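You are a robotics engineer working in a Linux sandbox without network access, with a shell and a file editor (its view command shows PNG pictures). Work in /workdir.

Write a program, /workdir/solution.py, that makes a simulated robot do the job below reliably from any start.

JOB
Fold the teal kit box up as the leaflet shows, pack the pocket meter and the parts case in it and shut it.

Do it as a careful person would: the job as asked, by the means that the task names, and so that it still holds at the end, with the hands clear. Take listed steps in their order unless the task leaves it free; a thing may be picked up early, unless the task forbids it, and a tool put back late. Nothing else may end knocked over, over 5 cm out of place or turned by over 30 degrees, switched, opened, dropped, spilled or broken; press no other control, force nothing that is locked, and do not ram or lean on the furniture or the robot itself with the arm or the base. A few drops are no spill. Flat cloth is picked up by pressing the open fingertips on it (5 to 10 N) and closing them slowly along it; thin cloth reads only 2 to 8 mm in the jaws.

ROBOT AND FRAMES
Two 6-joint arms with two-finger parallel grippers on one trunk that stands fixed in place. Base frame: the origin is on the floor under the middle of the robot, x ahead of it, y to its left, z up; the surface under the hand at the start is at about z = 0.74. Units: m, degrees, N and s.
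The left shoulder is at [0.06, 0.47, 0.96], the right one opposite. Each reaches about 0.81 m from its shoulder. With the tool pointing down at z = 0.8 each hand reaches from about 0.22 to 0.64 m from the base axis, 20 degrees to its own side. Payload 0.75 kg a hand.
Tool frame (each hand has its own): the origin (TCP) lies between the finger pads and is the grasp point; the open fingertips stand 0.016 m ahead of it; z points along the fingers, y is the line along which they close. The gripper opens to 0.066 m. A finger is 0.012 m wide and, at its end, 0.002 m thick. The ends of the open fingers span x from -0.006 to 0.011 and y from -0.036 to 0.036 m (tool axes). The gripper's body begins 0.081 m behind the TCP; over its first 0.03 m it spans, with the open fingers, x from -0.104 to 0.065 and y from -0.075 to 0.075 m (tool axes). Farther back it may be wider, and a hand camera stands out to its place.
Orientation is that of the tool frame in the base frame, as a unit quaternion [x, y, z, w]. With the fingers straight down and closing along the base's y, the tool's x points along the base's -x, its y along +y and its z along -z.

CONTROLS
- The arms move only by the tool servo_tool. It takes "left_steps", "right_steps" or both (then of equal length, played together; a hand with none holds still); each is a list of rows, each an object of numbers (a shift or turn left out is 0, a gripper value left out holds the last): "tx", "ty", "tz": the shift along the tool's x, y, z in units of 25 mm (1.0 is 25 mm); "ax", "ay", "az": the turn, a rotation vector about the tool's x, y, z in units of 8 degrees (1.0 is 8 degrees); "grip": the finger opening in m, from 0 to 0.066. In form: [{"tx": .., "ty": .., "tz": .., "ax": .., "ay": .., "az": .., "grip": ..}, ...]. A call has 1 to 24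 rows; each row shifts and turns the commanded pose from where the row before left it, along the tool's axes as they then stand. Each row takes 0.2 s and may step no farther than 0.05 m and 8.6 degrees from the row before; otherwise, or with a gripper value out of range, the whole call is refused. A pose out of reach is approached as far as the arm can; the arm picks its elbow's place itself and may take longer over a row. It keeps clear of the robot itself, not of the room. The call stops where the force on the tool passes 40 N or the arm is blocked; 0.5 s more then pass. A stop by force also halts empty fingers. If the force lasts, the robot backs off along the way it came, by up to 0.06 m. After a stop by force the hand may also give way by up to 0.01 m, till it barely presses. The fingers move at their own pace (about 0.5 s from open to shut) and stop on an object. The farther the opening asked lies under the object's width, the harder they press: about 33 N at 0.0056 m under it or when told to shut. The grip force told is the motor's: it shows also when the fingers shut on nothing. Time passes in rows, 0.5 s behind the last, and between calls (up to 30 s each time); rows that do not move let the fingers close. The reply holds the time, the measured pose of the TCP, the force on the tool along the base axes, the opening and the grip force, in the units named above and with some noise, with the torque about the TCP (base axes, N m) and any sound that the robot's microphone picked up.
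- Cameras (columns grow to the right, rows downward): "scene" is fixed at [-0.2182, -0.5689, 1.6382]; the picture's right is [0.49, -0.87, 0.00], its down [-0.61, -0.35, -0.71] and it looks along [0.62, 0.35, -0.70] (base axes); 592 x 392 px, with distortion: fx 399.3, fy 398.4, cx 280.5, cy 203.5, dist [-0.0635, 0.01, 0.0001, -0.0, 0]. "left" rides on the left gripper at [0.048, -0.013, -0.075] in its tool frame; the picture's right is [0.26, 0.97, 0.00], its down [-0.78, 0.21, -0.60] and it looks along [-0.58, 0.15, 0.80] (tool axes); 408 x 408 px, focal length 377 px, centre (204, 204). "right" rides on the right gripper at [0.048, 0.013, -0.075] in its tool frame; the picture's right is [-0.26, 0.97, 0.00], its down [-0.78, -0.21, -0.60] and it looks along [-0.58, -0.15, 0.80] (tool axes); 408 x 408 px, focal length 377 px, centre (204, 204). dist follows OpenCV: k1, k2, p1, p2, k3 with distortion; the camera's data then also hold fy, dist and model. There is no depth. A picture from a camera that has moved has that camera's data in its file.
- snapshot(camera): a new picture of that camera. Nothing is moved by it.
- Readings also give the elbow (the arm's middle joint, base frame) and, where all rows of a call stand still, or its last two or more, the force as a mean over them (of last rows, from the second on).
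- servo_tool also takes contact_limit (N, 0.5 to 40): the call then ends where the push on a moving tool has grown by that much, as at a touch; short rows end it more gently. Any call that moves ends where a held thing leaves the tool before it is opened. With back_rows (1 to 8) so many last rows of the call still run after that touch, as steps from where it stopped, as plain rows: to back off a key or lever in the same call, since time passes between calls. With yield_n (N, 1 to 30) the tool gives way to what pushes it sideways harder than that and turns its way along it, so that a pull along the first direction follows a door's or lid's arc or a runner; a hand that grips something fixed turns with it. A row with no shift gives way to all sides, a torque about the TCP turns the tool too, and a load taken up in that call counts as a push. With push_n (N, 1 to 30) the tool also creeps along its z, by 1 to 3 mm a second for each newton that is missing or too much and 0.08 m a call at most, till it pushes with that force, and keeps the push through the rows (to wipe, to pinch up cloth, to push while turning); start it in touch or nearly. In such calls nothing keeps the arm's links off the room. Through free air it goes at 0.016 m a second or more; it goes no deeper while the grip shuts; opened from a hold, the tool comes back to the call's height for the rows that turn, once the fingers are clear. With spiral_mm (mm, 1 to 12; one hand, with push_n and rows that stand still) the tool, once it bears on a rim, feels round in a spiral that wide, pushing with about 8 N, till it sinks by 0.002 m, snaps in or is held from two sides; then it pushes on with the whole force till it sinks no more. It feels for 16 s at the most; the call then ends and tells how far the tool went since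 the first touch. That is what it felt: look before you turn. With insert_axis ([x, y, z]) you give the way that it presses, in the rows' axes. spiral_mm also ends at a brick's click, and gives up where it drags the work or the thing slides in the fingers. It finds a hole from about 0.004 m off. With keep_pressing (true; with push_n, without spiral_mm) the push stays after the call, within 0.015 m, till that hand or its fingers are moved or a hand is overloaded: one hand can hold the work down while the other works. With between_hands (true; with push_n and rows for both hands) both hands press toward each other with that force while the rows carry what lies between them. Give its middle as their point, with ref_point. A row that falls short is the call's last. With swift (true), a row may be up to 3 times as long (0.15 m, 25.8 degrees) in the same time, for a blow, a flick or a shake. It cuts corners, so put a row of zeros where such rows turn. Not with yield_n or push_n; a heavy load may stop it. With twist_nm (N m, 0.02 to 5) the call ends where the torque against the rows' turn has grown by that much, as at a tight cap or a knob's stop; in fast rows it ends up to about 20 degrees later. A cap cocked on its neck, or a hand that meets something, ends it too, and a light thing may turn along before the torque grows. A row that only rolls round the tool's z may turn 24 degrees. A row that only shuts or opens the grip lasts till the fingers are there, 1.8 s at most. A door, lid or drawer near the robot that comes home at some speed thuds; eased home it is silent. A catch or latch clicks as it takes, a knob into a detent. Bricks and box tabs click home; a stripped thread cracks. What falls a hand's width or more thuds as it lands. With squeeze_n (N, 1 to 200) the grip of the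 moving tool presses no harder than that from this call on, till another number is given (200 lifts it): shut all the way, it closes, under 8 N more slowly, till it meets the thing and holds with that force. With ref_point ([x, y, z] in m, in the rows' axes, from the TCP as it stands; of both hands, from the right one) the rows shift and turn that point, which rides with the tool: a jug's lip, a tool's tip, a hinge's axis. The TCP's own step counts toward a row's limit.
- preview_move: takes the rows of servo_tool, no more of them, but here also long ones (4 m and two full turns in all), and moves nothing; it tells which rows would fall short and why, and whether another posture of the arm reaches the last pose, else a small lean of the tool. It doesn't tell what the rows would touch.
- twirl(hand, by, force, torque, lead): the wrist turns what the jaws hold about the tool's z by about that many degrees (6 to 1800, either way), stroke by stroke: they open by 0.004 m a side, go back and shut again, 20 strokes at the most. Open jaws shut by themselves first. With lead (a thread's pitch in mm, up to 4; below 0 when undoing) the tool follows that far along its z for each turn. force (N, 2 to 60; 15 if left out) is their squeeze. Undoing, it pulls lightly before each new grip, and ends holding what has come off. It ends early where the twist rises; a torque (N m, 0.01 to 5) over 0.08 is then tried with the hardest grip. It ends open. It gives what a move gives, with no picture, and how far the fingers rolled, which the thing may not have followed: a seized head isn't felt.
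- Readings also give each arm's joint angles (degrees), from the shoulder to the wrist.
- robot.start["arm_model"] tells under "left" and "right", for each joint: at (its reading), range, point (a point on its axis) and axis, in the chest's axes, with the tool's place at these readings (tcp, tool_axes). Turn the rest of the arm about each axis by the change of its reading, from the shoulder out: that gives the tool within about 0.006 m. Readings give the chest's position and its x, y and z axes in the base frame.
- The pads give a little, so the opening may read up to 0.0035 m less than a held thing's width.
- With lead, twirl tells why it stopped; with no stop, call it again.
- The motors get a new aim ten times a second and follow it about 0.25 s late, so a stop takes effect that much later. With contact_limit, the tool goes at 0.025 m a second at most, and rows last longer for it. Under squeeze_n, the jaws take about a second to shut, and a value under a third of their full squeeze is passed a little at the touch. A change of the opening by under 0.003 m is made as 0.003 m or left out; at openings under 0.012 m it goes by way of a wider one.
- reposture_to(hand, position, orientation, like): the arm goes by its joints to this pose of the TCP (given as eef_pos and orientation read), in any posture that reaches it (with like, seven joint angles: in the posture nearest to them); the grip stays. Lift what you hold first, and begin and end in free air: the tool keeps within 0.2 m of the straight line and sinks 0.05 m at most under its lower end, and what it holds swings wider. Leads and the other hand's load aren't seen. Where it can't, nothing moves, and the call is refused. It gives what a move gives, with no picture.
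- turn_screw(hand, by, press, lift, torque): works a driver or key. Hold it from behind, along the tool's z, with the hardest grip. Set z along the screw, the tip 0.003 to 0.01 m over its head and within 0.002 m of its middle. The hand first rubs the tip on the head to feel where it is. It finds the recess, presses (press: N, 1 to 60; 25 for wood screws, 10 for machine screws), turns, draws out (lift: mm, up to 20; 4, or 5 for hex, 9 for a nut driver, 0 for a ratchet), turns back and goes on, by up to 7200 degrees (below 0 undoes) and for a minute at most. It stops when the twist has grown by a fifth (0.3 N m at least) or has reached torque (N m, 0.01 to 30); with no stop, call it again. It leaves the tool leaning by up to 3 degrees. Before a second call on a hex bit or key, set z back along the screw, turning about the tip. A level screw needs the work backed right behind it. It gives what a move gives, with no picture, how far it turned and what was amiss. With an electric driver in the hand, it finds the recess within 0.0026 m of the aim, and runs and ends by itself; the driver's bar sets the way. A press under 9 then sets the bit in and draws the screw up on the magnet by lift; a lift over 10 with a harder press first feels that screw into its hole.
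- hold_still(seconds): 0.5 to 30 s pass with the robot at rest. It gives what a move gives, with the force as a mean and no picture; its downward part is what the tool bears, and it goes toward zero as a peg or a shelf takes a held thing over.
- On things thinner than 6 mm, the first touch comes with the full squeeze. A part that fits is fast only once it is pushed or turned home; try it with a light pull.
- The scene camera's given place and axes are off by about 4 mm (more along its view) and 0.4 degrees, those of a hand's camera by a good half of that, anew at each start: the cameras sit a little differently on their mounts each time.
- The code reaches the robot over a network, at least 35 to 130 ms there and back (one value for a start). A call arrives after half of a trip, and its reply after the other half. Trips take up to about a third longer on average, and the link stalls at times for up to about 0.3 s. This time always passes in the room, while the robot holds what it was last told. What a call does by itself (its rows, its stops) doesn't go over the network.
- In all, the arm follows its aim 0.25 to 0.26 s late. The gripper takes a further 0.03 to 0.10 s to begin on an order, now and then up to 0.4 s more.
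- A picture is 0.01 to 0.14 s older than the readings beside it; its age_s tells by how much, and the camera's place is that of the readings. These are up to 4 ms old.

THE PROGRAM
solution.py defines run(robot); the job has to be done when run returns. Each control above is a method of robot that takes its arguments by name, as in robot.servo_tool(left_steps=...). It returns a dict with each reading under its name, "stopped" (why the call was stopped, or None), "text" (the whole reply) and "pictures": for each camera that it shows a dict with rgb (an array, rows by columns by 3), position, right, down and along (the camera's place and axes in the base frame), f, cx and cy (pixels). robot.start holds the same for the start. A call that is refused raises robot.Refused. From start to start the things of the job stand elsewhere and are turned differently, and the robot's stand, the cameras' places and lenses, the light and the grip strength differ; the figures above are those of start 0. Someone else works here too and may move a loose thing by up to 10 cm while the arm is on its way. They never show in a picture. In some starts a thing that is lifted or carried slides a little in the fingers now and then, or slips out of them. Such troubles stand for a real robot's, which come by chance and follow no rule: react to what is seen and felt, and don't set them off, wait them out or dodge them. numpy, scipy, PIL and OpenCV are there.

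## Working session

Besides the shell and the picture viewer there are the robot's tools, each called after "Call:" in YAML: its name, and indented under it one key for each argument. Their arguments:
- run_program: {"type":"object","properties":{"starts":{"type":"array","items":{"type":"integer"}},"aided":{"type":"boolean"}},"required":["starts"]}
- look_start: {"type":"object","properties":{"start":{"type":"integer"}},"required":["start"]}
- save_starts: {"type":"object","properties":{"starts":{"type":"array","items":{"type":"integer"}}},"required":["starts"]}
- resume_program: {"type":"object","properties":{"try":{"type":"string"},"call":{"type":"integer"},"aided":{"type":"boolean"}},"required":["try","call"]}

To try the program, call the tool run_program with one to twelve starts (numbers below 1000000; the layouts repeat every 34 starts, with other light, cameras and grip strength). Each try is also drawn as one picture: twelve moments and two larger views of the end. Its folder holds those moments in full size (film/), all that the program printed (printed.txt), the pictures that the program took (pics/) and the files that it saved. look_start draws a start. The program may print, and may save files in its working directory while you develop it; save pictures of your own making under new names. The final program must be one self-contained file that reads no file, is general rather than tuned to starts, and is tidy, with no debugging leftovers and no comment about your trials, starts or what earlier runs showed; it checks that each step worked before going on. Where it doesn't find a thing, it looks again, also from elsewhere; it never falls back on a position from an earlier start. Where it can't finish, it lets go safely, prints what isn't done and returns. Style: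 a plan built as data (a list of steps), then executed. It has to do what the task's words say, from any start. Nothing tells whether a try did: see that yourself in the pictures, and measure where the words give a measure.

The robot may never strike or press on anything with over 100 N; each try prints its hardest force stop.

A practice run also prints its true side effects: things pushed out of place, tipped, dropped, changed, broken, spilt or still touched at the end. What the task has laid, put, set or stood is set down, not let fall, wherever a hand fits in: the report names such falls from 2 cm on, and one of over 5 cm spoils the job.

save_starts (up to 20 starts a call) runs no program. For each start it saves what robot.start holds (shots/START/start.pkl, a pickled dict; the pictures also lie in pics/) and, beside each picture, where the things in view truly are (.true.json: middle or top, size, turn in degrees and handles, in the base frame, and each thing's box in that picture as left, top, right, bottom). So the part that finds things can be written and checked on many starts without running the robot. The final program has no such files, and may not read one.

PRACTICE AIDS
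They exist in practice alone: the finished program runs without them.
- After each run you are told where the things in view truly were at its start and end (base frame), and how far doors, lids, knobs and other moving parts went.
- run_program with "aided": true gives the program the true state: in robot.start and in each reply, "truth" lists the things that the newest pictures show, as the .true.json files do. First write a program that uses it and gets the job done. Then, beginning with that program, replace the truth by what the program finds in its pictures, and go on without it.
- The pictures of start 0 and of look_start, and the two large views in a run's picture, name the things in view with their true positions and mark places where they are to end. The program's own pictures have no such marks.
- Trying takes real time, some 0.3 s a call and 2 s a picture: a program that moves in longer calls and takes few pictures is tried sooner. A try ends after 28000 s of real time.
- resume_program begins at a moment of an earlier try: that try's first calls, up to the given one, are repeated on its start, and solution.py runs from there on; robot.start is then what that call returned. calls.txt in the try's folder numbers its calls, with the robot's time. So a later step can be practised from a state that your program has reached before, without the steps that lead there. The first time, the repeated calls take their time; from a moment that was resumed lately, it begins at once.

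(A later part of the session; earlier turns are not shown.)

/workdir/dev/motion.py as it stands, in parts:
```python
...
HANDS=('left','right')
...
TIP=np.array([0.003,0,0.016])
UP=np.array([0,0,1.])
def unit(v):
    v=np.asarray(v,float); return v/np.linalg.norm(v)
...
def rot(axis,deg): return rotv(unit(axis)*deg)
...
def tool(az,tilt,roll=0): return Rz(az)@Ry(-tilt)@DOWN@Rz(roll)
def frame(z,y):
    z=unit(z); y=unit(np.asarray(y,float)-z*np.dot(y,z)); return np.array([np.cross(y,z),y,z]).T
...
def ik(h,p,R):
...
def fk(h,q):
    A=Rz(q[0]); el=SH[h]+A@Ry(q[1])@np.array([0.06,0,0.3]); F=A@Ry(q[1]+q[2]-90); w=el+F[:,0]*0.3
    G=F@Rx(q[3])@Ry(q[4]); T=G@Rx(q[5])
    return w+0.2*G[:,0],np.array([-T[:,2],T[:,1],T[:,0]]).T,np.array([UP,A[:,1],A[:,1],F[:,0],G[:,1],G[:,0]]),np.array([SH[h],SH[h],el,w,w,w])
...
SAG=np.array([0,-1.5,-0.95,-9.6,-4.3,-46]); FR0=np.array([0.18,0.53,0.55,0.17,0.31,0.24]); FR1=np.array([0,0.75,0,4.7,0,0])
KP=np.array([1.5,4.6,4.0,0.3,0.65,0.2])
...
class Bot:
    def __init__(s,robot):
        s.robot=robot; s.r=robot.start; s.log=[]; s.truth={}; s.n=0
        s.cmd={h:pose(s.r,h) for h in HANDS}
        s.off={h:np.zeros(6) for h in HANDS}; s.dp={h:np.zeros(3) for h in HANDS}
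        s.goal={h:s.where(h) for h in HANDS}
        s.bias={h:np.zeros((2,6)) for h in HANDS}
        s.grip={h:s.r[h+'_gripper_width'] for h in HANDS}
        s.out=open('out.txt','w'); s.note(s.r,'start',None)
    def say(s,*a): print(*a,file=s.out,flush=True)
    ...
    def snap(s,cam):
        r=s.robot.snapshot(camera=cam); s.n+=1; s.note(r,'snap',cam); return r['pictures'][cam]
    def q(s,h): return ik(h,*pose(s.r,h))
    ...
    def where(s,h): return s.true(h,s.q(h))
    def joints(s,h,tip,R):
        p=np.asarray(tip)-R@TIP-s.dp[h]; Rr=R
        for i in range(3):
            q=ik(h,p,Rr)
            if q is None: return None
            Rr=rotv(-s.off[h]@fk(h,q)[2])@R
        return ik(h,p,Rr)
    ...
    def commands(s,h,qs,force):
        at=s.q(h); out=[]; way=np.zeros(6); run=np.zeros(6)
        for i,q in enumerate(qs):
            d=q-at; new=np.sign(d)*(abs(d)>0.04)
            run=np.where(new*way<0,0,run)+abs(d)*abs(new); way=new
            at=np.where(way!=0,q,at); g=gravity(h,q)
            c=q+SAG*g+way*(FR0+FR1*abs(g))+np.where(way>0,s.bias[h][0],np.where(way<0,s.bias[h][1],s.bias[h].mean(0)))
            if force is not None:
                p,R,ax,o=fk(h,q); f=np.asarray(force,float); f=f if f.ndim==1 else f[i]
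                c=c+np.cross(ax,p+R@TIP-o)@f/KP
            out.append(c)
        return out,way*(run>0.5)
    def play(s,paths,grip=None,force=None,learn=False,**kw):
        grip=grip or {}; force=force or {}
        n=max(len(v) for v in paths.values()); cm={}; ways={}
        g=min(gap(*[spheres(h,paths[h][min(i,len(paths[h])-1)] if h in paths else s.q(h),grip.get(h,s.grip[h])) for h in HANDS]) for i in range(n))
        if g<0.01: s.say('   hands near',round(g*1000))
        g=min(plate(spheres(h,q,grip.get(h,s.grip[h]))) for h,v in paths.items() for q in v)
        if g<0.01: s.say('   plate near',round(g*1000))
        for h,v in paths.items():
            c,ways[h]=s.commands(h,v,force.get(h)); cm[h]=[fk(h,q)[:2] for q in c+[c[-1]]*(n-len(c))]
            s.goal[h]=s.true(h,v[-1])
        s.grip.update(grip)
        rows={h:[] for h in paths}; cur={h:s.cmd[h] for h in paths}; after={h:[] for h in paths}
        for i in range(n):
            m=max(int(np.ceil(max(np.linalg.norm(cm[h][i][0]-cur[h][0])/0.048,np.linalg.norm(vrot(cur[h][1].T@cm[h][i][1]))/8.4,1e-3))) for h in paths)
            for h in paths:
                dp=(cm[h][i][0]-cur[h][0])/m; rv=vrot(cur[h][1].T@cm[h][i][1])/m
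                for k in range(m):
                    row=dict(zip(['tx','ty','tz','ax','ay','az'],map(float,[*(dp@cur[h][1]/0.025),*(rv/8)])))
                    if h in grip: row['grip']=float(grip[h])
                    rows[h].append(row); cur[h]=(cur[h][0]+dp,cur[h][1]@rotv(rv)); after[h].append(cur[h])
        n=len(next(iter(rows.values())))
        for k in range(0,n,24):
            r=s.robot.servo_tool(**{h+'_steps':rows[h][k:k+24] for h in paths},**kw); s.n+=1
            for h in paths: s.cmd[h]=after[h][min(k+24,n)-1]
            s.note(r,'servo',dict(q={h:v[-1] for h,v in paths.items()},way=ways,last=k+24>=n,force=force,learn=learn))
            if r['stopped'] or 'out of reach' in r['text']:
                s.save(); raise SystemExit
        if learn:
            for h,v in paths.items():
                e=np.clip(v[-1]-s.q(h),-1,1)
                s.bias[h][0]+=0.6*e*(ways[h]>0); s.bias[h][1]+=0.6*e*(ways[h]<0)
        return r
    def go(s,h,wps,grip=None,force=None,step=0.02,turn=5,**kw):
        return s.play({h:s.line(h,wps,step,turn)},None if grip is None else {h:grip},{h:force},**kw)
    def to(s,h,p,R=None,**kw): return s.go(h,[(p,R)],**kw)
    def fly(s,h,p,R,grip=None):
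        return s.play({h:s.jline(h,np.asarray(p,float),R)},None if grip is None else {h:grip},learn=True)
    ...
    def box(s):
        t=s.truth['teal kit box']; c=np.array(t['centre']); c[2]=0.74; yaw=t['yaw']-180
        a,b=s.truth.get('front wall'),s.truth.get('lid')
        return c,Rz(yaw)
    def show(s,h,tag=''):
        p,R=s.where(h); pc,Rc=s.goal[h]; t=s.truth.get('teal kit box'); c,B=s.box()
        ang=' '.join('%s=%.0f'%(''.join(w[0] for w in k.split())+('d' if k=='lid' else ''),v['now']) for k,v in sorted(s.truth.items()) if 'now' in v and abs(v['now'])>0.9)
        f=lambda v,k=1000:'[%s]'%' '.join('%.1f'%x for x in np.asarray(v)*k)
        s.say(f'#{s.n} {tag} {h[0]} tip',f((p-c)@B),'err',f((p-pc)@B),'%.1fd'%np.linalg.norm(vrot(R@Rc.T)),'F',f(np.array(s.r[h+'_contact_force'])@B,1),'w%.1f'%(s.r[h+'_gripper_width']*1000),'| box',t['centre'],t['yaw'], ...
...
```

View /workdir/view/b.png

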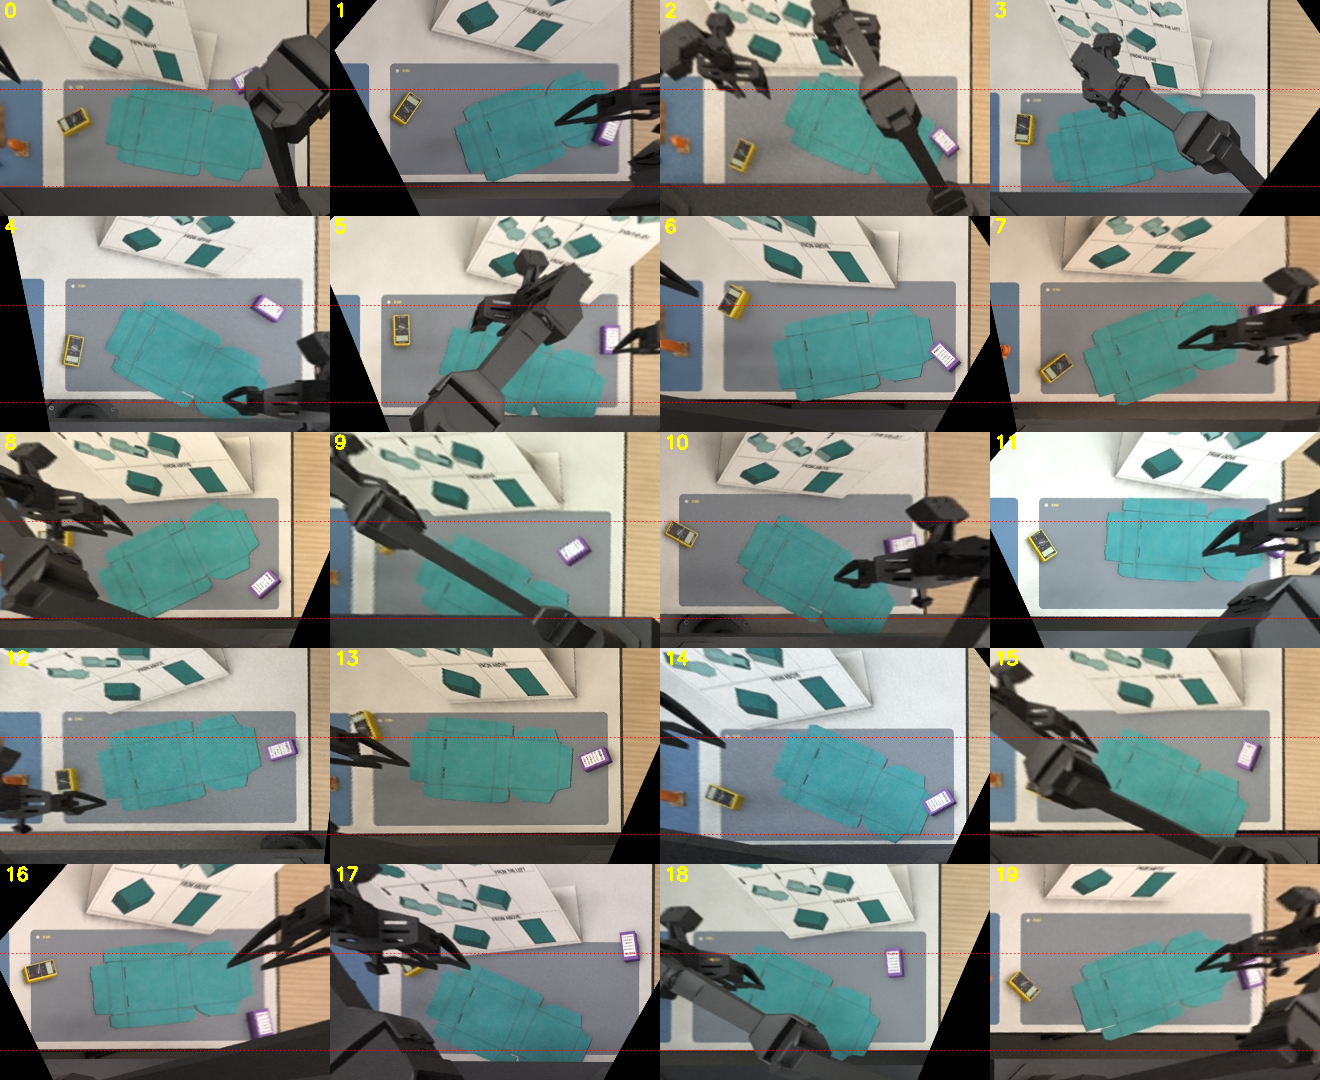

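```bash
cd /workdir && cat > dev/prim.py <<'EOF'
def leanframe(u,lean,h):
    """fingers down, closing along u, leaning along the crease (lean: signed vector); roll picked for the wrist's range"""
    z=unit(-UP+lean); return [frame(z,s*u) for s in (1,-1)]
def pick(b,h,p,Rs):
    qs=[b.joints(h,p,R) for R in Rs]
    return min((abs(q[5]),i) for i,q in enumerate(qs) if q is not None)[1]
def corner(R): return np.array([-0.005*np.sign(R[2,0])*min(1,abs(R[2,0])*8),0,0])
def span(L,th,phi,d):
    th,phi=np.radians([th,phi]); return (d+L*np.cos(th)+1.5*np.sin(th))*np.cos(phi)+(L*np.sin(th)-1.5*np.cos(th)-1.5)*np.sin(phi)
def pry(b,h,H,u,L,lean,rock=27,press=10,sq=9,approach=True):
    ax=np.cross(u,UP); d=min(12,62-L)
    Rs=leanframe(u,lean,h); R0=Rs[pick(b,h,H,Rs)]; cn=corner(R0); P=H-u*d/1000+UP*0.002
    def at(phi,w,dz=0):
        R=rot(ax,phi)@R0
        return P+UP*dz/1000+rot(ax,phi)@u*w/2000-R@cn,R
    F=[0,0,-press]; w0=min(66,L+d+7)
    if approach: b.fly(h,*at(-4,w0,70),grip=w0/1000)
    b.to(h,*at(-4,w0,7),step=0.015,grip=w0/1000,learn=True); b.show(h,'near')
    b.to(h,*at(-4,w0),step=0.004,force=F); b.show(h,'down')
    b.to(h,*at(-3,L+d),grip=(L+d-12)/1000,force=F,squeeze_n=sq); b.show(h,'close')
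    b.go(h,[at(p,span(L,(p+3)*1.2,p,d)) for p in np.linspace(3,rock,5)],force=F,turn=9); b.show(h,'rock'); b.say('    ',b.q(h).round())
    b.to(h,*at(rock,w0,10),grip=w0/1000)
    b.to(h,*at(rock/2,w0,25),grip=w0/1000); b.show(h,'let go')
def sweep(b,h,H,u,L,lean,th0,top,ramp=12,w=0.05,approach=False):
    ax=np.cross(u,UP); Rs=[rot(ax,-ramp)@R for R in leanframe(u,lean,h)]; R=Rs[pick(b,h,H,Rs)]
    o=-rot(ax,-ramp)@u*w/2-R@corner(R); down=rot(ax,-ramp)@-UP
    def arc(a):
        e=rot(ax,a)@u; n=rot(ax,a)@-UP; E=H+UP*0.0015+e*L/1000+n*0.0015
        p=E+down*0.009 if a<90-ramp else E-e*0.009
        p[2]=max(p[2],H[2]+0.002); return p+o
    out=H+u*(L+7)/1000+o
    (b.fly if approach else b.to)(h,out+UP*0.03,R,grip=w)
    b.to(h,out+UP*0.002,step=0.007); b.show(h,'beside')
    b.go(h,[(arc(a),None) for a in np.linspace(th0,top,int((top-th0)/7)+2)],step=0.012); b.show(h,'swept')
    return arc
def hold(b,h,p,R,f=8,grip=0):
    b.fly(h,p+UP*0.07,R,grip=grip); b.to(h,p+UP*0.012-R@corner(R),learn=True); b.to(h,p+UP*0.002-R@corner(R),force=[0,0,-f],step=0.005); b.show(h,'hold')
def lift(b,h,dz=0.08,back=0):
    p,R=b.goal[h]; b.to(h,p+UP*0.01,step=0.005); b.to(h,p+UP*dz-R[:,2]*back)
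EOF
./res 009_start0 4 && cat > dev/exp.py <<'EOF'
def body(b):
    def axes():
        c,B=b.box(); return (lambda x,y,z=0:c+B@np.array([x,y,z])/1000),B[:,0],B[:,1]
    W,X,Y=axes()
    pry(b,'right',W(82,-245),X,40.9,Y*0.4,rock=35)
    W,X,Y=axes()
    hold(b,'left',W(10,-150),tool(-70,55,0))
    W,X,Y=axes()
    arc=sweep(b,'right',W(82,-245),X,40.9,Y*0.5,12,150)
    for a in (165,180,190):
        b.to('right',arc(a),step=0.004,force=[0,0,-5]); b.show('right','flat %d'%a)
    b.snap('right')
    b.go('right',[(arc(a),None) for a in range(170,50,-10)]); b.show('right','back')
    b.snap('right')
EOF
cat dev/motion.py dev/prim.py dev/exp.py > solution.py
```

```text
/workdir/runs/009_start0 3.8 snap
```

Call:
resume_program:
  try: "009_start0"
  call: 4
  aided: true

```text
start 0: the program ran to its end; ended at 17 s after 6 calls; force stops 0; side effects: kit box lid is still touched; picture: runs/017_start0/film.png
truly, at the start (base frame, m): teal kit box middle [0.414, -0.004, 0.742], turned 169.0 degrees; pocket meter middle [0.435, 0.295, 0.748], turned 27.0 degrees; teal kit box inside top [0.413, -0.005, 0.743], turned 169.0 degrees; parts case middle [0.573, -0.283, 0.748], turned -154.0 degrees; teal kit box right front ear middle [0.326, 0.128, 0.742], turned to 0.0 degrees (shut 90.0, open 0.0); teal kit box wall top middle [0.44, 0.133, 0.742], turned to 0.0 degrees (shut 90.0, open 0.0); teal kit box inner wall middle [0.445, 0.16, 0.742], turned to 0.0 degrees (shut 90.0, open 0.0); teal kit box front wall middle [0.434, 0.106, 0.742], turned to 0.0 degrees (shut 90.0, open 0.0); teal kit box right side middle [0.304, 0.017, 0.742], turned to -0.0 degrees (shut 90.0, open 0.0); teal kit box left front ear middle [0.544, 0.086, 0.742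], turned to 0.0 degrees (shut 90.0, open 0.0); teal kit box right back ear middle [0.284, -0.092, 0.742], turned to -0.0 degrees (shut 90.0, open 0.0); teal kit box left side middle [0.523, -0.025, 0.742], turned to -0.0 degrees (shut 90.0, open 0.0); parts holder middle [0.58, -0.86, 0.75], turned -90.0 degrees; teal kit box back wall middle [0.393, -0.113, 0.742], turned to -0.1 degrees (shut 90.0, open 0.0); orange pulley middle [0.351, 0.475, 0.762], turned 180.0 degrees; box leaflet middle [0.68, 0.042, 0.873], turned -101.0 degrees
truly, at the end (base frame, m): teal kit box middle [0.412, -0.007, 0.742], turned 168.0 degrees; pocket meter middle [0.435, 0.295, 0.748], turned 27.0 degrees; teal kit box inside top [0.411, -0.009, 0.743], turned 168.0 degrees; parts case middle [0.573, -0.283, 0.748], turned -154.0 degrees; teal kit box left lid wing middle [0.467, -0.243, 0.741], turned to 0.1 degrees (shut 90.0, open 0.0); teal kit box lid middle [0.368, -0.22, 0.741], turned to 0.0 degrees (shut 90.0, open 0.0); teal kit box lid flap middle [0.348, -0.319, 0.741], turned to 0.1 degrees (shut 90.0, open 0.0); teal kit box left back ear middle [0.498, -0.138, 0.742], turned to -0.0 degrees (shut 90.0, open 0.0); teal kit box back wall middle [0.39, -0.116, 0.742], turned to -0.0 degrees (shut 90.0, open 0.0); teal kit box right lid wing middle [0.269, -0.203, 0.742], turned to 0.0 degrees (shut 90.0, open 0.0); teal kit box right front ear middle [0.325, 0.125, 0.742], turned to 0.0 degrees (shut 90.0, open 0.0); teal kit box right side middle [0.303, 0.015, 0.742], turned to -0.0 degrees (shut 90.0, open 0.0); teal kit box right back ear middle [0.281, -0.093, 0.742], turned to -0.0 degrees (shut 90.0, open 0.0); teal kit box left side middle [0.521, -0.029, 0.742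], turned to 0.1 degrees (shut 90.0, open 0.0); teal kit box wall top middle [0.44, 0.129, 0.742], turned to 0.0 degrees (shut 90.0, open 0.0); teal kit box front wall middle [0.434, 0.102, 0.742], turned to 0.0 degrees (shut 90.0, open 0.0)
truly, parts that move: teal kit box right front ear turns from 90 (shut) to 0 (open) degrees: 0 at the start, 0 to 0 on the way, 0 at the end; teal kit box wall top turns from 90 (shut) to 0 (open) degrees: 0 at the start, 0 to 0 on the way, 0 at the end; teal kit box inner wall turns from 90 (shut) to 0 (open) degrees: 0 at the start, 0 to 0 on the way, 0 at the end; teal kit box front wall turns from 90 (shut) to 0 (open) degrees: 0 at the start, 0 to 0 on the way, 0 at the end; teal kit box right side turns from 90 (shut) to 0 (open) degrees: -0 at the start, -0 to -0 on the way, -0 at the end; teal kit box left front ear turns from 90 (shut) to 0 (open) degrees: 0 at the start, 0 to 0 on the way, 0 at the end; teal kit box right back ear turns from 90 (shut) to 0 (open) degrees: -0 at the start, -0 to -0 on the way, -0 at the end; teal kit box left side turns from 90 (shut) to 0 (open) degrees: -0 at the start, -0 to 0.1 on the way, 0.1 at the end
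```

```bash
cd /workdir && ./o
```

```text
== /workdir/runs/017_start0
#7 near r tip [101.3 -240.3 8.1] err [1.3 0.0 -0.7] 0.1d F [-8.0 -4.1 5.5] w60.1 | box [0.414, -0.004, 0.742] 169.0 0 
#8 down r tip [102.4 -241.8 4.2] err [2.4 -1.4 2.4] 1.5d F [-1.8 -3.1 20.9] w58.9 | box [0.414, -0.004, 0.742] 169.0 0 
#9 close r tip [98.1 -242.2 4.2] err [1.6 -1.8 1.7] 1.2d F [11.1 5.5 3.5] w43.3 | box [0.414, -0.004, 0.742] 169.0 0 
   >> ["right hand out of reach, approached as far as the arm can: row 4 (row 4: the arm can't take that pose from this posture; short by 0.003 m and 3.0 degrees)"]
```

```bash
cd /workdir && python3 -c "
import pickle,numpy as np
s=pickle.load(open('shots/0/start.pkl','rb'))
print(s['arm_model']['right'])
exec(open('dev/motion.py').read())
for e in pickle.load(open('runs/017_start0/log.pkl','rb')):
    r=e['read']; print(e['n'],r['right_joint angles'],r['right_gripper_width'],r['right_grip_force'], e['arg']['q'] if e['kind']=='servo' else '', ik('right',*e['cmd']['right']))
"; ./mont -c 2 film/08* film/10* 2>/dev/null; ./mont -c 2 'film/0[6]*' 'film/1[1]*'
```

```text
{'at': [-42.75, 2.47, 0.0, 86.05, 0.03, 93.66, -42.74], 'range': [[-175.0, 175.0], [-104.0, 70.0], [0.0, 0.0], [2.0, 178.0], [-175.0, 175.0], [-105.0, 126.0], [-175.0, 175.0]], 'point': [[0.06, -0.47, -0.0481], [0.06, -0.47, 0.0], [0.06, -0.47, 0.0], [0.1132, -0.5191, 0.2972], [0.26, -0.6549, 0.3024], [0.3334, -0.7227, 0.305], [0.3305, -0.72, 0.2003]], 'axis': [[0.0, 0.0, 1.0], [0.6788, 0.7344, 0.0], [0.0, 0.0, 0.0], [0.6788, 0.7344, 0.0], [0.7341, -0.6785, 0.026], [0.6788, 0.7344, 0.0006], [-0.0274, 0.0261, -0.9993]], 'slides': [False, False, False, False, False, False, False], 'tcp': [0.328, -0.7175, 0.1054], 'tool_axes': [[-0.9996, 0.0006, 0.0267], [0.0013, 0.9997, 0.0261], [-0.0266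, 0.0261, -0.9993]]}
0 [43.8, 4.1, 0.0, 106.4, -0.2, 69.9, 0.0] 0.0659 0.0  [ 43.7702   4.0125 106.4892  -0.2489  69.8392   0.0623]
5 [22.4, 23.6, 0.0, 100.9, 21.7, 53.9, 78.8] 0.0601 0.0 {'right': array([17.1231, 28.2347, 99.8235, 26.9314, 49.8995, 98.678 ])} [ 22.2725  23.3069 100.25    21.8768  53.5751  79.1808]
6 [17.0, 28.4, 0.0, 99.6, 27.2, 50.0, 98.3] 0.0601 0.0 {'right': array([17.1231, 28.2347, 99.8235, 26.9314, 49.8995, 98.678 ])} [16.9431 28.1245 98.9325 27.3568 49.6    98.9383]
7 [17.0, 36.6, 0.0, 100.1, 31.2, 42.5, 92.3] 0.0601 0.1 {'right': array([ 17.0352,  36.2509, 100.5529,  31.2695,  42.3822,  92.4065])} [17.0771 36.0846 99.8042 31.4725 41.9793 92.1871]
8 [17.0, 37.0, 0.0, 100.2, 30.8, 41.6, 91.1] 0.0589 0.1 {'right': array([ 17.0254,  37.2186, 100.4811,  31.8183,  41.6334,  91.6643])} [ 17.0674  37.8833 100.7922  30.3705  40.9559  91.4353]
9 [17.5, 35.9, 0.0, 102.4, 31.4, 39.2, 91.1] 0.0433 4.3 {'right': array([ 17.4508,  36.3109, 102.1473,  32.2643,  39.9135,  91.0767])} [ 17.6308  34.7797 102.9641  30.8701  39.2765  90.8403]
10 [24.5, 27.6, 0.0, 122.4, 82.9, 5.4, 35.3] 0.0398 0.1 {'right': array([  28.4509,   27.8647,  129.3743, -172.6948,   17.471 ,  -68.9355])} [  28.6309   28.6578  130.3527 -172.8387   15.8458  -69.4444]
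2 (400, 1280, 3)
2 (400, 1280, 3)
```

View /workdir/runs/017_start0/film.png

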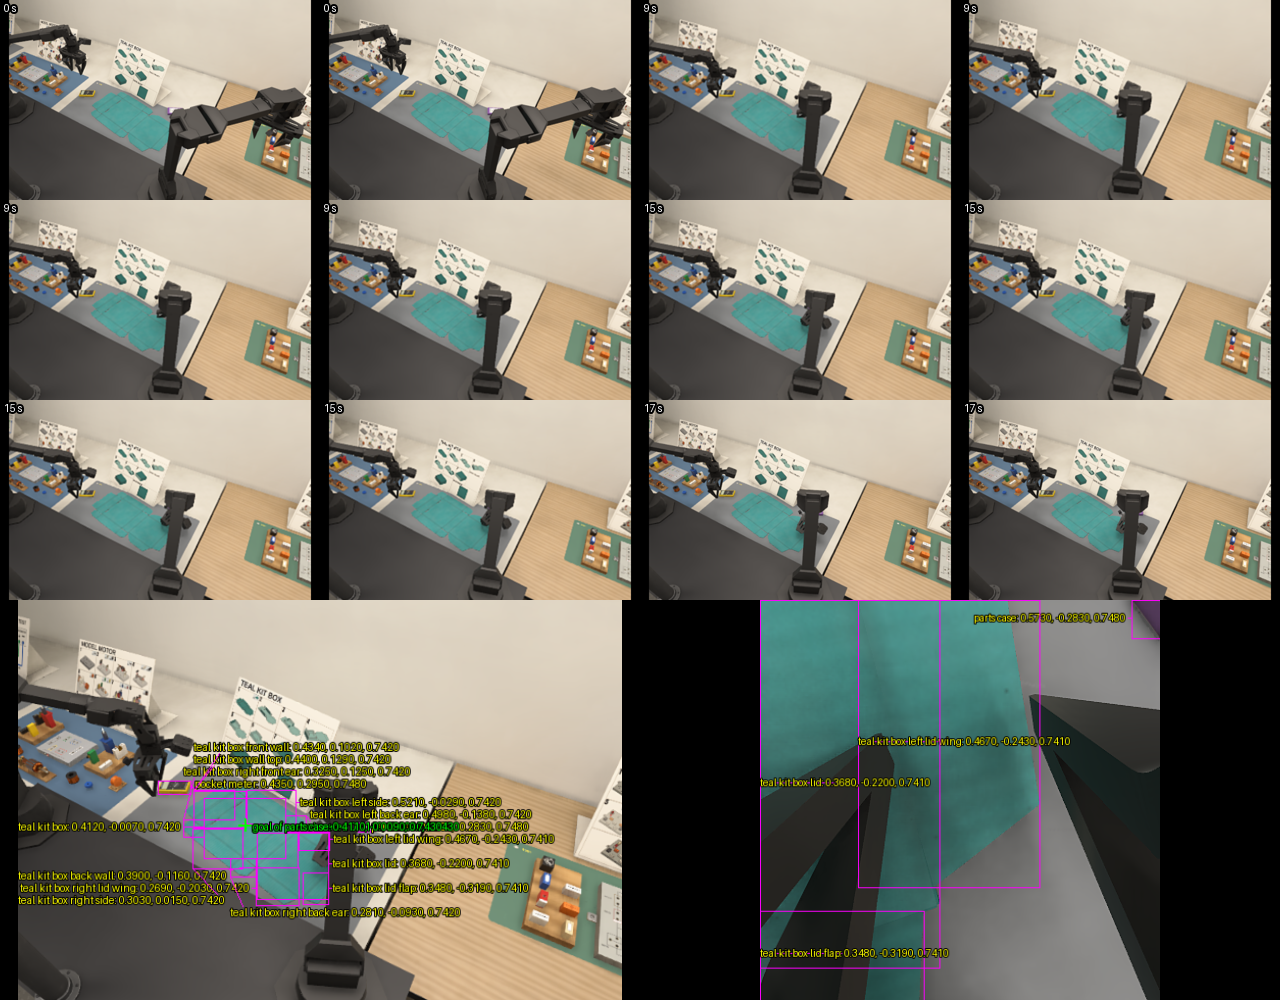

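```bash
cd /workdir && python3 - <<'EOF'
s=open('dev/motion.py').read()
s=s.replace("""                p,R,ax,o=fk(h,q); f=np.asarray(force,float); f=f if f.ndim==1 else f[i]
                c=c+np.cross(ax,p+R@TIP-o)@f/KP
            out.append(c)
        return out,way*(run>0.5)""","""                p,R,ax,o=fk(h,q); f=np.asarray(force,float); at_=f[3:] if len(f)>3 else np.zeros(3)
                push=np.cross(ax,p+R@(TIP+at_)-o)@f[:3]/KP
            else: push=0
            out.append(c+push)
        s.rest[h]=q+SAG*g+s.bias[h].mean(0)+push
        return out,way*(run>0.5)""")
s=s.replace("""        s.grip.update(grip)
""","""        s.grip.update(grip); moving=paths; paths=dict(paths)
        for h in HANDS:
            if h not in paths and s.rest.get(h) is not None and 'squeeze_n' not in kw: paths[h]=None; cm[h]=[fk(h,s.rest[h])[:2]]*n; s.rest[h]=None
""")
s=s.replace("dict(q={h:v[-1] for h,v in paths.items()}","dict(q={h:v[-1] for h,v in moving.items()}").replace("""            for h,v in paths.items():
                e=np.clip""","""            for h,v in moving.items():
                e=np.clip""")
s=s.replace("s.truth={}; s.n=0","s.truth={}; s.n=0; s.rest={}")
open('dev/motion.py','w').write(s)
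s=open('dev/prim.py').read()
s=s.replace("F=[0,0,-press]; w0","F=[0,0,-press,*(cn-R0.T@u*(L+d)/2000)]; w0").replace("at(-4,w0","at(-3.5,w0")
s=s.replace("b.to(h,*at(-3,L+d),grip=(L+d-12)/1000,force=F,squeeze_n=sq); b.show(h,'close')","b.to(h,*at(-2.7,L+d),grip=(L+d-10)/1000,force=F,squeeze_n=sq); b.show(h,'close'); b.say('     grip',b.r[h+'_grip_force'])")
open('dev/prim.py','w').write(s)
s=open('dev/exp.py').read()
s=s.replace("X,40.9,Y*0.4,rock=35","X,40.9,-Y*0.3,rock=35").replace("Y*0.5,12,150)","Y*0.5,12,150,approach=True)")
open('dev/exp.py','w').write(s)
EOF
cat dev/motion.py dev/prim.py dev/exp.py > solution.py
```

```text
(no output)
```

Call:
resume_program:
  try: "009_start0"
  call: 4
  aided: true

```text
start 0: the program ran to its end; ended at 42 s after 20 calls; force stops 0; side effects: kit box lid is still touched; picture: runs/018_start0/film.png
truly, at the start (base frame, m): teal kit box middle [0.414, -0.004, 0.742], turned 169.0 degrees; pocket meter middle [0.435, 0.295, 0.748], turned 27.0 degrees; teal kit box inside top [0.413, -0.005, 0.743], turned 169.0 degrees; parts case middle [0.573, -0.283, 0.748], turned -154.0 degrees; teal kit box right front ear middle [0.326, 0.128, 0.742], turned to 0.0 degrees (shut 90.0, open 0.0); teal kit box wall top middle [0.44, 0.133, 0.742], turned to 0.0 degrees (shut 90.0, open 0.0); teal kit box inner wall middle [0.445, 0.16, 0.742], turned to 0.0 degrees (shut 90.0, open 0.0); teal kit box front wall middle [0.434, 0.106, 0.742], turned to 0.0 degrees (shut 90.0, open 0.0); teal kit box right side middle [0.304, 0.017, 0.742], turned to -0.0 degrees (shut 90.0, open 0.0); teal kit box left front ear middle [0.544, 0.086, 0.742], turned to 0.0 degrees (shut 90.0, open 0.0); teal kit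 box right back ear middle [0.284, -0.092, 0.742], turned to -0.0 degrees (shut 90.0, open 0.0); teal kit box left side middle [0.523, -0.025, 0.742], turned to -0.0 degrees (shut 90.0, open 0.0); parts holder middle [0.58, -0.86, 0.75], turned -90.0 degrees; teal kit box back wall middle [0.393, -0.113, 0.742], turned to -0.1 degrees (shut 90.0, open 0.0); orange pulley middle [0.351, 0.475, 0.762], turned 180.0 degrees; box leaflet middle [0.68, 0.042, 0.873], turned -101.0 degrees
truly, at the end (base frame, m): teal kit box middle [0.411, 0.0, 0.742], turned 168.0 degrees; pocket meter middle [0.435, 0.295, 0.748], turned 27.0 degrees; teal kit box inside top [0.411, -0.001, 0.743], turned 168.0 degrees; teal kit box back wall middle [0.388, -0.109, 0.741], turned to -0.1 degrees (shut 90.0, open 0.0); teal kit box left lid wing middle [0.465, -0.236, 0.742], turned to 0.2 degrees (shut 90.0, open 0.0); teal kit box lid middle [0.367, -0.212, 0.741], turned to 0.1 degrees (shut 90.0, open 0.0); teal kit box left back ear middle [0.497, -0.131, 0.742], turned to 0.1 degrees (shut 90.0, open 0.0); teal kit box lid flap middle [0.346, -0.312, 0.742], turned to 0.1 degrees (shut 90.0, open 0.0); teal kit box right back ear middle [0.28, -0.085, 0.742], turned to -0.0 degrees (shut 90.0, open 0.0); teal kit box right lid wing middle [0.267, -0.195, 0.742], turned to 0.3 degrees (shut 90.0, open 0.0); teal kit box left side middle [0.52, -0.023, 0.742], turned to 0.1 degrees (shut 90.0, open 0.0); teal kit box right side middle [0.302, 0.023, 0.742], turned to -0.0 degrees (shut 90.0, open 0.0); teal kit box front wall middle [0.434, 0.109, 0.742], turned to 0.0 degrees (shut 90.0, open 0.0); teal kit box left front ear middle [0.543, 0.088, 0.742], turned to 0.0 degrees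 (shut 90.0, open 0.0); teal kit box wall top middle [0.44, 0.136, 0.742], turned to -0.0 degrees (shut 90.0, open 0.0); teal kit box right front ear middle [0.325, 0.133, 0.742], turned to 0.0 degrees (shut 90.0, open 0.0)
truly, parts that move: teal kit box right front ear turns from 90 (shut) to 0 (open) degrees: 0 at the start, 0 to 0 on the way, 0 at the end; teal kit box wall top turns from 90 (shut) to 0 (open) degrees: 0 at the start, 0 to 0 on the way, -0 at the end; teal kit box inner wall turns from 90 (shut) to 0 (open) degrees: 0 at the start, 0 to 0 on the way, 0 at the end; teal kit box front wall turns from 90 (shut) to 0 (open) degrees: 0 at the start, 0 to 0 on the way, 0 at the end; teal kit box right side turns from 90 (shut) to 0 (open) degrees: -0 at the start, -0 to -0 on the way, -0 at the end; teal kit box left front ear turns from 90 (shut) to 0 (open) degrees: 0 at the start, 0 to 0 on the way, 0 at the end; teal kit box right back ear turns from 90 (shut) to 0 (open) degrees: -0 at the start, -0 to -0 on the way, -0 at the end; teal kit box left side turns from 90 (shut) to 0 (open) degrees: -0 at the start, -0 to 0.1 on the way, 0.1 at the end
```

```bash
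cd /workdir && ./o
```

```text
== /workdir/runs/018_start0
#6 near r tip [101.2 -250.5 9.3] err [1.2 -0.7 0.7] 0.2d F [-2.7 -2.2 4.6] w60.1 | box [0.414, -0.004, 0.742] 169.0 0 
#7 down r tip [101.3 -250.1 5.3] err [1.3 -0.3 3.7] 1.2d F [-12.9 -10.9 24.2] w59.3 | box [0.414, -0.004, 0.742] 169.0 0 
#8 close r tip [94.8 -250.5 5.6] err [3.7 1.1 3.4] 1.4d F [1.3 -2.5 3.8] w49.5 | box [0.415, -0.004, 0.742] 170.0 0 
     grip 5.9
#9 rock r tip [90.4 -250.0 20.0] err [0.6 1.8 2.6] 2.6d F [11.7 9.0 3.6] w41.7 | box [0.414, -0.002, 0.742] 169.0 0 
     [ 44.  36. 106. -55.  48.  11.]
#11 let go r tip [105.8 -251.0 36.5] err [-0.5 0.3 -0.8] 0.2d F [-10.9 -12.5 4.0] w59.7 | box [0.411, 0.0, 0.742] 168.0 0 
#14 hold l tip [12.0 -152.0 4.2] err [0.5 0.4 -1.9] 0.4d F [-5.1 5.8 17.1] w0.0 | box [0.411, 0.0, 0.742] 168.0 0 
#17 beside r tip [105.7 -238.9 9.6] err [-0.3 1.6 0.3] 0.2d F [-10.8 -4.9 6.3] w51.1 | box [0.411, 0.0, 0.742] 168.0 0 
#18 swept r tip [29.8 -240.2 25.9] err [-1.3 0.4 -0.2] 0.3d F [4.7 1.1 5.6] w51.1 | box [0.411, 0.0, 0.742] 168.0 0 
#19 flat 165 r tip [25.6 -244.3 13.1] err [-2.0 -3.8 -5.5] 1.0d F [5.5 1.6 5.5] w51.1 | box [0.411, 0.0, 0.742] 168.0 0 
#20 flat 180 r tip [28.0 -242.2 11.3] err [1.9 -1.7 0.9] 0.9d F [5.3 -1.1 15.4] w50.3 | box [0.411, 0.0, 0.742] 168.0 0 
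#21 flat 190 r tip [28.4 -242.5 11.5] err [2.0 -1.9 2.1] 0.7d F [-10.3 -9.9 17.6] w49.9 | box [0.411, 0.0, 0.742] 168.0 0 
#23 back r tip [77.5 -241.0 33.8] err [-0.3 -0.4 -0.9] 0.2d F [-14.7 -6.6 3.6] w51.1 | box [0.411, 0.0, 0.742] 168.0 0 
```

```bash
cd /workdir && cat >> dev/prim.py <<'EOF'
def tips(b,h,u):
    p,R=b.where(h); w=b.r[h+'_gripper_width']; c,B=b.box(); s=np.sign(R[:,1]@u)
    return [(p+R@corner(R)+k*s*R[:,1]*w/2-c)@B*1000 for k in (-1,1)]
EOF
cat > dev/exp.py <<'EOF'
def body(b):
    def axes():
        c,B=b.box(); return (lambda x,y,z=0:c+B@np.array([x,y,z])/1000),B[:,0],B[:,1]
    W,X,Y=axes()
    for h,H,u,L,lean in (('right',W(82,-245),X,40.9,-Y*0.3),('left',W(-86.5,20),-X,48.9,-Y*0.4)):
        ax=np.cross(u,UP); d=12
        Rs=leanframe(u,lean,h); R0=Rs[pick(b,h,H,Rs)]; cn=corner(R0); P=H-u*d/1000+UP*0.003
        def at(phi,w,dz=0):
            R=rot(ax,phi)@R0
            return P+UP*dz/1000+rot(ax,phi)@u*w/2000-R@cn,R
        w0=min(66,L+d+7); F=[0,0,-8,*(cn-R0.T@u*w0/2000)]
        def show(t):
            i,o=tips(b,h,u); b.say(h,t,'inner',i.round(1),'outer',o.round(1),'phi %.1f'%np.degrees(np.arcsin((o[2]-i[2])/w0)),b.r[h+'_contact_force'],b.r[h+'_torque'],b.truth['teal kit box']['centre'])
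        b.fly(h,*at(-7,w0,70),grip=w0/1000)
        b.to(h,*at(-7,w0,12),step=0.015,learn=True); show('near')
        b.to(h,*at(-7,w0,4),step=0.004,force=F); show('down')
        for phi in (-6,-5,-4,-3,-2,-1,0,1,2):
            b.to(h,*at(phi,w0,max(0,-np.radians(phi)*w0-3)),force=F); show(phi)
            if phi in (-5,0): b.snap(h)
        lift(b,h,0.12)
EOF
cat dev/motion.py dev/prim.py dev/exp.py > solution.py
```

```text
(no output)
```

Call:
resume_program:
  try: "009_start0"
  call: 4
  aided: true

```text
start 0: the program ran to its end; ended at 34 s after 32 calls; force stops 0; side effects: none; picture: runs/019_start0/film.png
truly, at the start (base frame, m): teal kit box middle [0.414, -0.004, 0.742], turned 169.0 degrees; pocket meter middle [0.435, 0.295, 0.748], turned 27.0 degrees; teal kit box inside top [0.413, -0.005, 0.743], turned 169.0 degrees; parts case middle [0.573, -0.283, 0.748], turned -154.0 degrees; teal kit box right front ear middle [0.326, 0.128, 0.742], turned to 0.0 degrees (shut 90.0, open 0.0); teal kit box wall top middle [0.44, 0.133, 0.742], turned to 0.0 degrees (shut 90.0, open 0.0); teal kit box inner wall middle [0.445, 0.16, 0.742], turned to 0.0 degrees (shut 90.0, open 0.0); teal kit box front wall middle [0.434, 0.106, 0.742], turned to 0.0 degrees (shut 90.0, open 0.0); teal kit box right side middle [0.304, 0.017, 0.742], turned to -0.0 degrees (shut 90.0, open 0.0); teal kit box left front ear middle [0.544, 0.086, 0.742], turned to 0.0 degrees (shut 90.0, open 0.0); teal kit box right back ear middle [0.284, -0.092, 0.742], turned to -0.0 degrees (shut 90.0, open 0.0); teal kit box left side middle [0.523, -0.025, 0.742], turned to -0.0 degrees (shut 90.0, open 0.0); parts holder middle [0.58, -0.86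, 0.75], turned -90.0 degrees; teal kit box back wall middle [0.393, -0.113, 0.742], turned to -0.1 degrees (shut 90.0, open 0.0); orange pulley middle [0.351, 0.475, 0.762], turned 180.0 degrees; box leaflet middle [0.68, 0.042, 0.873], turned -101.0 degrees
truly, at the end (base frame, m): teal kit box middle [0.414, -0.005, 0.741], turned 169.0 degrees; pocket meter middle [0.435, 0.295, 0.748], turned 27.0 degrees; teal kit box inside top [0.414, -0.007, 0.743], turned 169.0 degrees; parts case middle [0.573, -0.283, 0.748], turned -154.0 degrees; teal kit box left lid wing middle [0.471, -0.241, 0.742], turned to 0.1 degrees (shut 90.0, open 0.0); teal kit box right side middle [0.305, 0.016, 0.742], turned to 0.0 degrees (shut 90.0, open 0.0); teal kit box right front ear middle [0.326, 0.126, 0.742], turned to 0.0 degrees (shut 90.0, open 0.0); teal kit box lid middle [0.373, -0.219, 0.741], turned to -0.0 degrees (shut 90.0, open 0.0); teal kit box lid flap middle [0.354, -0.318, 0.742], turned to 0.1 degrees (shut 90.0, open 0.0); teal kit box left back ear middle [0.502, -0.135, 0.742], turned to 0.0 degrees (shut 90.0, open 0.0); teal kit box right back ear middle [0.284, -0.093, 0.742], turned to 0.0 degrees (shut 90.0, open 0.0); teal kit box front wall middle [0.435, 0.104, 0.742], turned to 0.0 degrees (shut 90.0, open 0.0); teal kit box wall top middle [0.44, 0.131, 0.742], turned to 0.0 degrees (shut 90.0, open 0.0); teal kit box back wall middle [0.393, -0.115, 0.741], turned to 0.0 degrees (shut 90.0, open 0.0); teal kit box inner wall middle [0.445, 0.158, 0.742], turned to -0.0 degrees (shut 90.0, open 0.0); teal kit box right lid wing middle [0.273, -0.203, 0.742], turned to 0.0 degrees (shut 90.0, open 0.0)
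truly, parts that move: teal kit box right front ear turns from 90 (shut) to 0 (open) degrees: 0 at the start, 0 to 0 on the way, 0 at the end; teal kit box wall top turns from 90 (shut) to 0 (open) degrees: 0 at the start, 0 to 0 on the way, 0 at the end; teal kit box inner wall turns from 90 (shut) to 0 (open) degrees: 0 at the start, 0 to 0 on the way, -0 at the end; teal kit box front wall turns from 90 (shut) to 0 (open) degrees: 0 at the start, 0 to 0 on the way, 0 at the end; teal kit box right side turns from 90 (shut) to 0 (open) degrees: -0 at the start, -0 to -0 on the way, 0 at the end; teal kit box left front ear turns from 90 (shut) to 0 (open) degrees: 0 at the start, 0 to 0 on the way, 0 at the end; teal kit box right back ear turns from 90 (shut) to 0 (open) degrees: -0 at the start, -0 to -0 on the way, 0 at the end; teal kit box left side turns from 90 (shut) to 0 (open) degrees: -0 at the start, -0 to -0 on the way, 0 at the end
```

```bash
cd /workdir && ./o
```

```text
== /workdir/runs/019_start0
right near inner [  71.  -244.5   15.1] outer [ 130.6 -244.5    7.8] phi -7.0 [-3.8, -1.7, 4.5] [-0.14, 0.34, -0.05] [0.414, -0.004, 0.742]
right down inner [  72.  -243.     8.9] outer [ 130.5 -244.2    2.6] phi -6.1 [-11.7, -5.2, 19.4] [-0.28, -0.25, -0.12] [0.414, -0.004, 0.742]
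right -6 inner [  71.4 -243.4    8.4] outer [ 130.4 -244.1    2.5] phi -5.6 [10.1, 5.9, 3.6] [-0.24, 0.18, -0.25] [0.414, -0.004, 0.742]
right -5 inner [  71.5 -243.     7.1] outer [ 130.6 -244.1    2.5] phi -4.4 [12.3, 6.7, 4.4] [-0.31, 0.16, -0.19] [0.414, -0.004, 0.742]
right -4 inner [  71.3 -243.6    5.8] outer [ 130.5 -244.3    2.4] phi -3.3 [11.9, 6.7, 4.1] [-0.26, 0.1, -0.26] [0.414, -0.004, 0.742]
right -3 inner [  71.5 -243.6    5. ] outer [ 130.7 -244.5    2.4] phi -2.5 [8.9, 4.8, 21.7] [-0.21, 0.44, -0.29] [0.414, -0.004, 0.742]
right -2 inner [  71.2 -243.6    4.9] outer [ 131.6 -243.8    3. ] phi -1.8 [13.9, 6.7, 4.8] [-0.11, 0.63, -0.05] [0.414, -0.004, 0.742]
right -1 inner [  71.4 -243.5    4.9] outer [ 131.5 -243.6    4. ] phi -0.9 [14.2, 8.5, 1.6] [-0.17, 0.65, -0.07] [0.414, -0.004, 0.742]
right 0 inner [  71.6 -243.5    5. ] outer [ 131.7 -243.7    5.3] phi 0.2 [13.6, 6.5, 2.6] [-0.16, 0.64, -0.04] [0.414, -0.004, 0.742]
right 1 inner [  71.8 -243.5    5.1] outer [ 131.9 -243.5    6.3] phi 1.1 [8.2, 3.2, 8.8] [0.13, 0.42, 0.04] [0.414, -0.004, 0.742]
right 2 inner [  71.5 -243.3    5.2] outer [ 131.6 -243.4    7.5] phi 2.2 [15.1, 7.2, 2.8] [-0.16, 0.54, -0.06] [0.414, -0.004, 0.742]
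left near inner [-71.5  19.   17.2] outer [-136.9   18.5    8.8] phi -7.3 [0.0, -1.0, 6.0] [0.29, 0.24, -0.16] [0.413, -0.004, 0.742]
left down inner [-76.9  23.8   5.7] outer [-142.5   23.5   -0.8] phi -5.7 [-7.8, 15.7, 18.4] [0.2, 0.43, -0.16] [0.413, -0.004, 0.742]
left -6 inner [-76.9  24.1   5. ] outer [-142.5   23.8   -0.6] phi -4.9 [-8.2, 14.0, 15.9] [-0.01, 0.26, 0.04] [0.413, -0.004, 0.742]
left -5 inner [-77.   24.5   3.4] outer [-142.8   23.9   -1. ] phi -3.8 [-6.4, 11.1, 15.2] [-0.04, 0.1, -0.05] [0.413, -0.004, 0.742]
left -4 inner [-76.7  24.6   2.1] outer [-142.5   24.1   -1.1] phi -2.8 [-8.0, 11.5, 13.0] [-0.01, 0.07, 0.04] [0.413, -0.004, 0.742]
left -3 inner [-76.5  24.3   1.4] outer [-142.    24.2   -1. ] phi -2.1 [-8.7, 13.5, 13.8] [-0.24, -0.63, 0.36] [0.413, -0.004, 0.741]
left -2 inner [-77.2  24.2   1.3] outer [-142.7   23.9   -0.1] phi -1.2 [-9.6, 13.7, 15.5] [-0.16, -0.8, 0.2] [0.414, -0.004, 0.741]
left -1 inner [-77.3  25.    1.1] outer [-142.8   25.1    0.8] phi -0.3 [-9.7, 14.0, 14.0] [-0.21, -0.62, 0.28] [0.414, -0.005, 0.741]
left 0 inner [-77.1  25.1   1.1] outer [-143.    25.3    2.1] phi 0.9 [-8.0, 12.7, 13.0] [-0.16, -0.68, 0.15] [0.414, -0.005, 0.741]
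left 1 inner [-76.9  25.2   1.1] outer [-142.4   25.4    3.1] phi 1.8 [-10.2, 13.3, 12.8] [-0.14, -0.68, 0.17] [0.414, -0.005, 0.741]
left 2 inner [-77.   25.3   1.1] outer [-142.4   25.5    4. ] phi 2.5 [-8.6, 12.7, 13.4] [-0.17, -0.68, 0.18] [0.414, -0.005, 0.741]
```

```bash
cd /workdir && ./res 019_start0 11 && cat > dev/exp.py <<'EOF'
def body(b):
    def axes():
        c,B=b.box(); return (lambda x,y,z=0:c+B@np.array([x,y,z])/1000),B[:,0],B[:,1]
    W,X,Y=axes()
    for h,H,u,L,lean in (('right',W(82,-245),X,40.9,-Y*0.3),):
        ax=np.cross(u,UP); d=12
        Rs=leanframe(u,lean,h); R0=Rs[pick(b,h,H,Rs)]; cn=corner(R0); P=H-u*d/1000+UP*0.004
        def at(phi,w,dz=0):
            R=rot(ax,phi)@R0
            return P+UP*dz/1000+rot(ax,phi)@u*w/2000-R@cn,R
        w0=min(66,L+d+7); F=[0,0,-10,*(cn-R0.T@u*w0/2000)]
        def show(t):
            i,o=tips(b,h,u); w=b.r[h+'_gripper_width']*1000; b.say(h,t,'inner',i.round(1),'outer',o.round(1),'phi %.1f'%np.degrees(np.arcsin((o[2]-i[2])/w)),'w %.1f'%w,b.r[h+'_grip_force'],b.r[h+'_contact_force'],b.truth['teal kit box']['centre'],b.truth['left lid wing']['now'])
        show('start')
        b.to(h,*at(-2.3,w0),force=F); show(-2.3)
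        b.to(h,*at(-2.3,L+d),grip=(L+d-10)/1000,force=F,squeeze_n=9); show('close'); b.snap(h)
        b.to(h,*at(-2.3,L+d),force=F); show('close')
        for phi in (0,3,6,10,15,20,25,30):
            b.to(h,*at(phi,span(L,(phi+3)*1.2,phi,d)),force=F); show(phi)
EOF
cat dev/motion.py dev/prim.py dev/exp.py > solution.py
```

```text
/workdir/runs/019_start0 12.1 servo
```

Call:
resume_program:
  try: "019_start0"
  call: 11
  aided: true

```text
start 0: the program ran to its end; ended at 22 s after 12 calls; force stops 0; side effects: kit box lid is still touched; picture: runs/020_start0/film.png
truly, at the start (base frame, m): teal kit box middle [0.414, -0.004, 0.742], turned 169.0 degrees; pocket meter middle [0.435, 0.295, 0.748], turned 27.0 degrees; teal kit box inside top [0.413, -0.005, 0.743], turned 169.0 degrees; parts case middle [0.573, -0.283, 0.748], turned -154.0 degrees; teal kit box right front ear middle [0.326, 0.128, 0.742], turned to 0.0 degrees (shut 90.0, open 0.0); teal kit box wall top middle [0.44, 0.133, 0.742], turned to 0.0 degrees (shut 90.0, open 0.0); teal kit box inner wall middle [0.445, 0.16, 0.742], turned to 0.0 degrees (shut 90.0, open 0.0); teal kit box front wall middle [0.434, 0.106, 0.742], turned to 0.0 degrees (shut 90.0, open 0.0); teal kit box right side middle [0.304, 0.017, 0.742], turned to -0.0 degrees (shut 90.0, open 0.0); teal kit box left front ear middle [0.544, 0.086, 0.742], turned to 0.0 degrees (shut 90.0, open 0.0); teal kit box right back ear middle [0.284, -0.092, 0.742], turned to -0.0 degrees (shut 90.0, open 0.0); teal kit box left side middle [0.523, -0.025, 0.742], turned to -0.0 degrees (shut 90.0, open 0.0); parts holder middle [0.58, -0.86, 0.75], turned -90.0 degrees; teal kit box back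 wall middle [0.393, -0.113, 0.742], turned to -0.1 degrees (shut 90.0, open 0.0); orange pulley middle [0.351, 0.475, 0.762], turned 180.0 degrees; box leaflet middle [0.68, 0.042, 0.873], turned -101.0 degrees
truly, at the end (base frame, m): teal kit box middle [0.412, 0.0, 0.742], turned 168.0 degrees; pocket meter middle [0.435, 0.295, 0.748], turned 27.0 degrees; teal kit box inside top [0.411, -0.002, 0.743], turned 168.0 degrees; parts case middle [0.573, -0.283, 0.748], turned -154.0 degrees; teal kit box left lid wing middle [0.465, -0.237, 0.742], turned to 0.4 degrees (shut 90.0, open 0.0); teal kit box lid middle [0.366, -0.213, 0.741], turned to 0.0 degrees (shut 90.0, open 0.0); teal kit box lid flap middle [0.345, -0.312, 0.741], turned to 0.2 degrees (shut 90.0, open 0.0); teal kit box left back ear middle [0.497, -0.132, 0.742], turned to 0.0 degrees (shut 90.0, open 0.0); teal kit box back wall middle [0.389, -0.109, 0.742], turned to -0.1 degrees (shut 90.0, open 0.0); teal kit box right lid wing middle [0.267, -0.195, 0.742], turned to 0.0 degrees (shut 90.0, open 0.0); teal kit box right front ear middle [0.327, 0.133, 0.742], turned to 0.0 degrees (shut 90.0, open 0.0); teal kit box right back ear middle [0.28, -0.086, 0.742], turned to -0.0 degrees (shut 90.0, open 0.0); teal kit box left side middle [0.521, -0.024, 0.742], turned to 0.0 degrees (shut 90.0, open 0.0); teal kit box right side middle [0.303, 0.023, 0.742], turned to -0.0 degrees (shut 90.0, open 0.0); teal kit box front wall middle [0.435, 0.108, 0.742], turned to 0.0 degrees (shut 90.0, open 0.0); teal kit box wall top middle [0.441, 0.136, 0.742], turned to 0.0 degrees (shut 90.0, open 0.0)
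truly, parts that move: teal kit box right front ear turns from 90 (shut) to 0 (open) degrees: 0 at the start, 0 to 0 on the way, 0 at the end; teal kit box wall top turns from 90 (shut) to 0 (open) degrees: 0 at the start, 0 to 0 on the way, 0 at the end; teal kit box inner wall turns from 90 (shut) to 0 (open) degrees: 0 at the start, 0 to 0 on the way, 0 at the end; teal kit box front wall turns from 90 (shut) to 0 (open) degrees: 0 at the start, 0 to 0 on the way, 0 at the end; teal kit box right side turns from 90 (shut) to 0 (open) degrees: -0 at the start, -0 to -0 on the way, -0 at the end; teal kit box left front ear turns from 90 (shut) to 0 (open) degrees: 0 at the start, 0 to 0 on the way, 0 at the end; teal kit box right back ear turns from 90 (shut) to 0 (open) degrees: -0 at the start, -0 to -0 on the way, -0 at the end; teal kit box left side turns from 90 (shut) to 0 (open) degrees: -0 at the start, -0 to -0 on the way, 0 at the end
```

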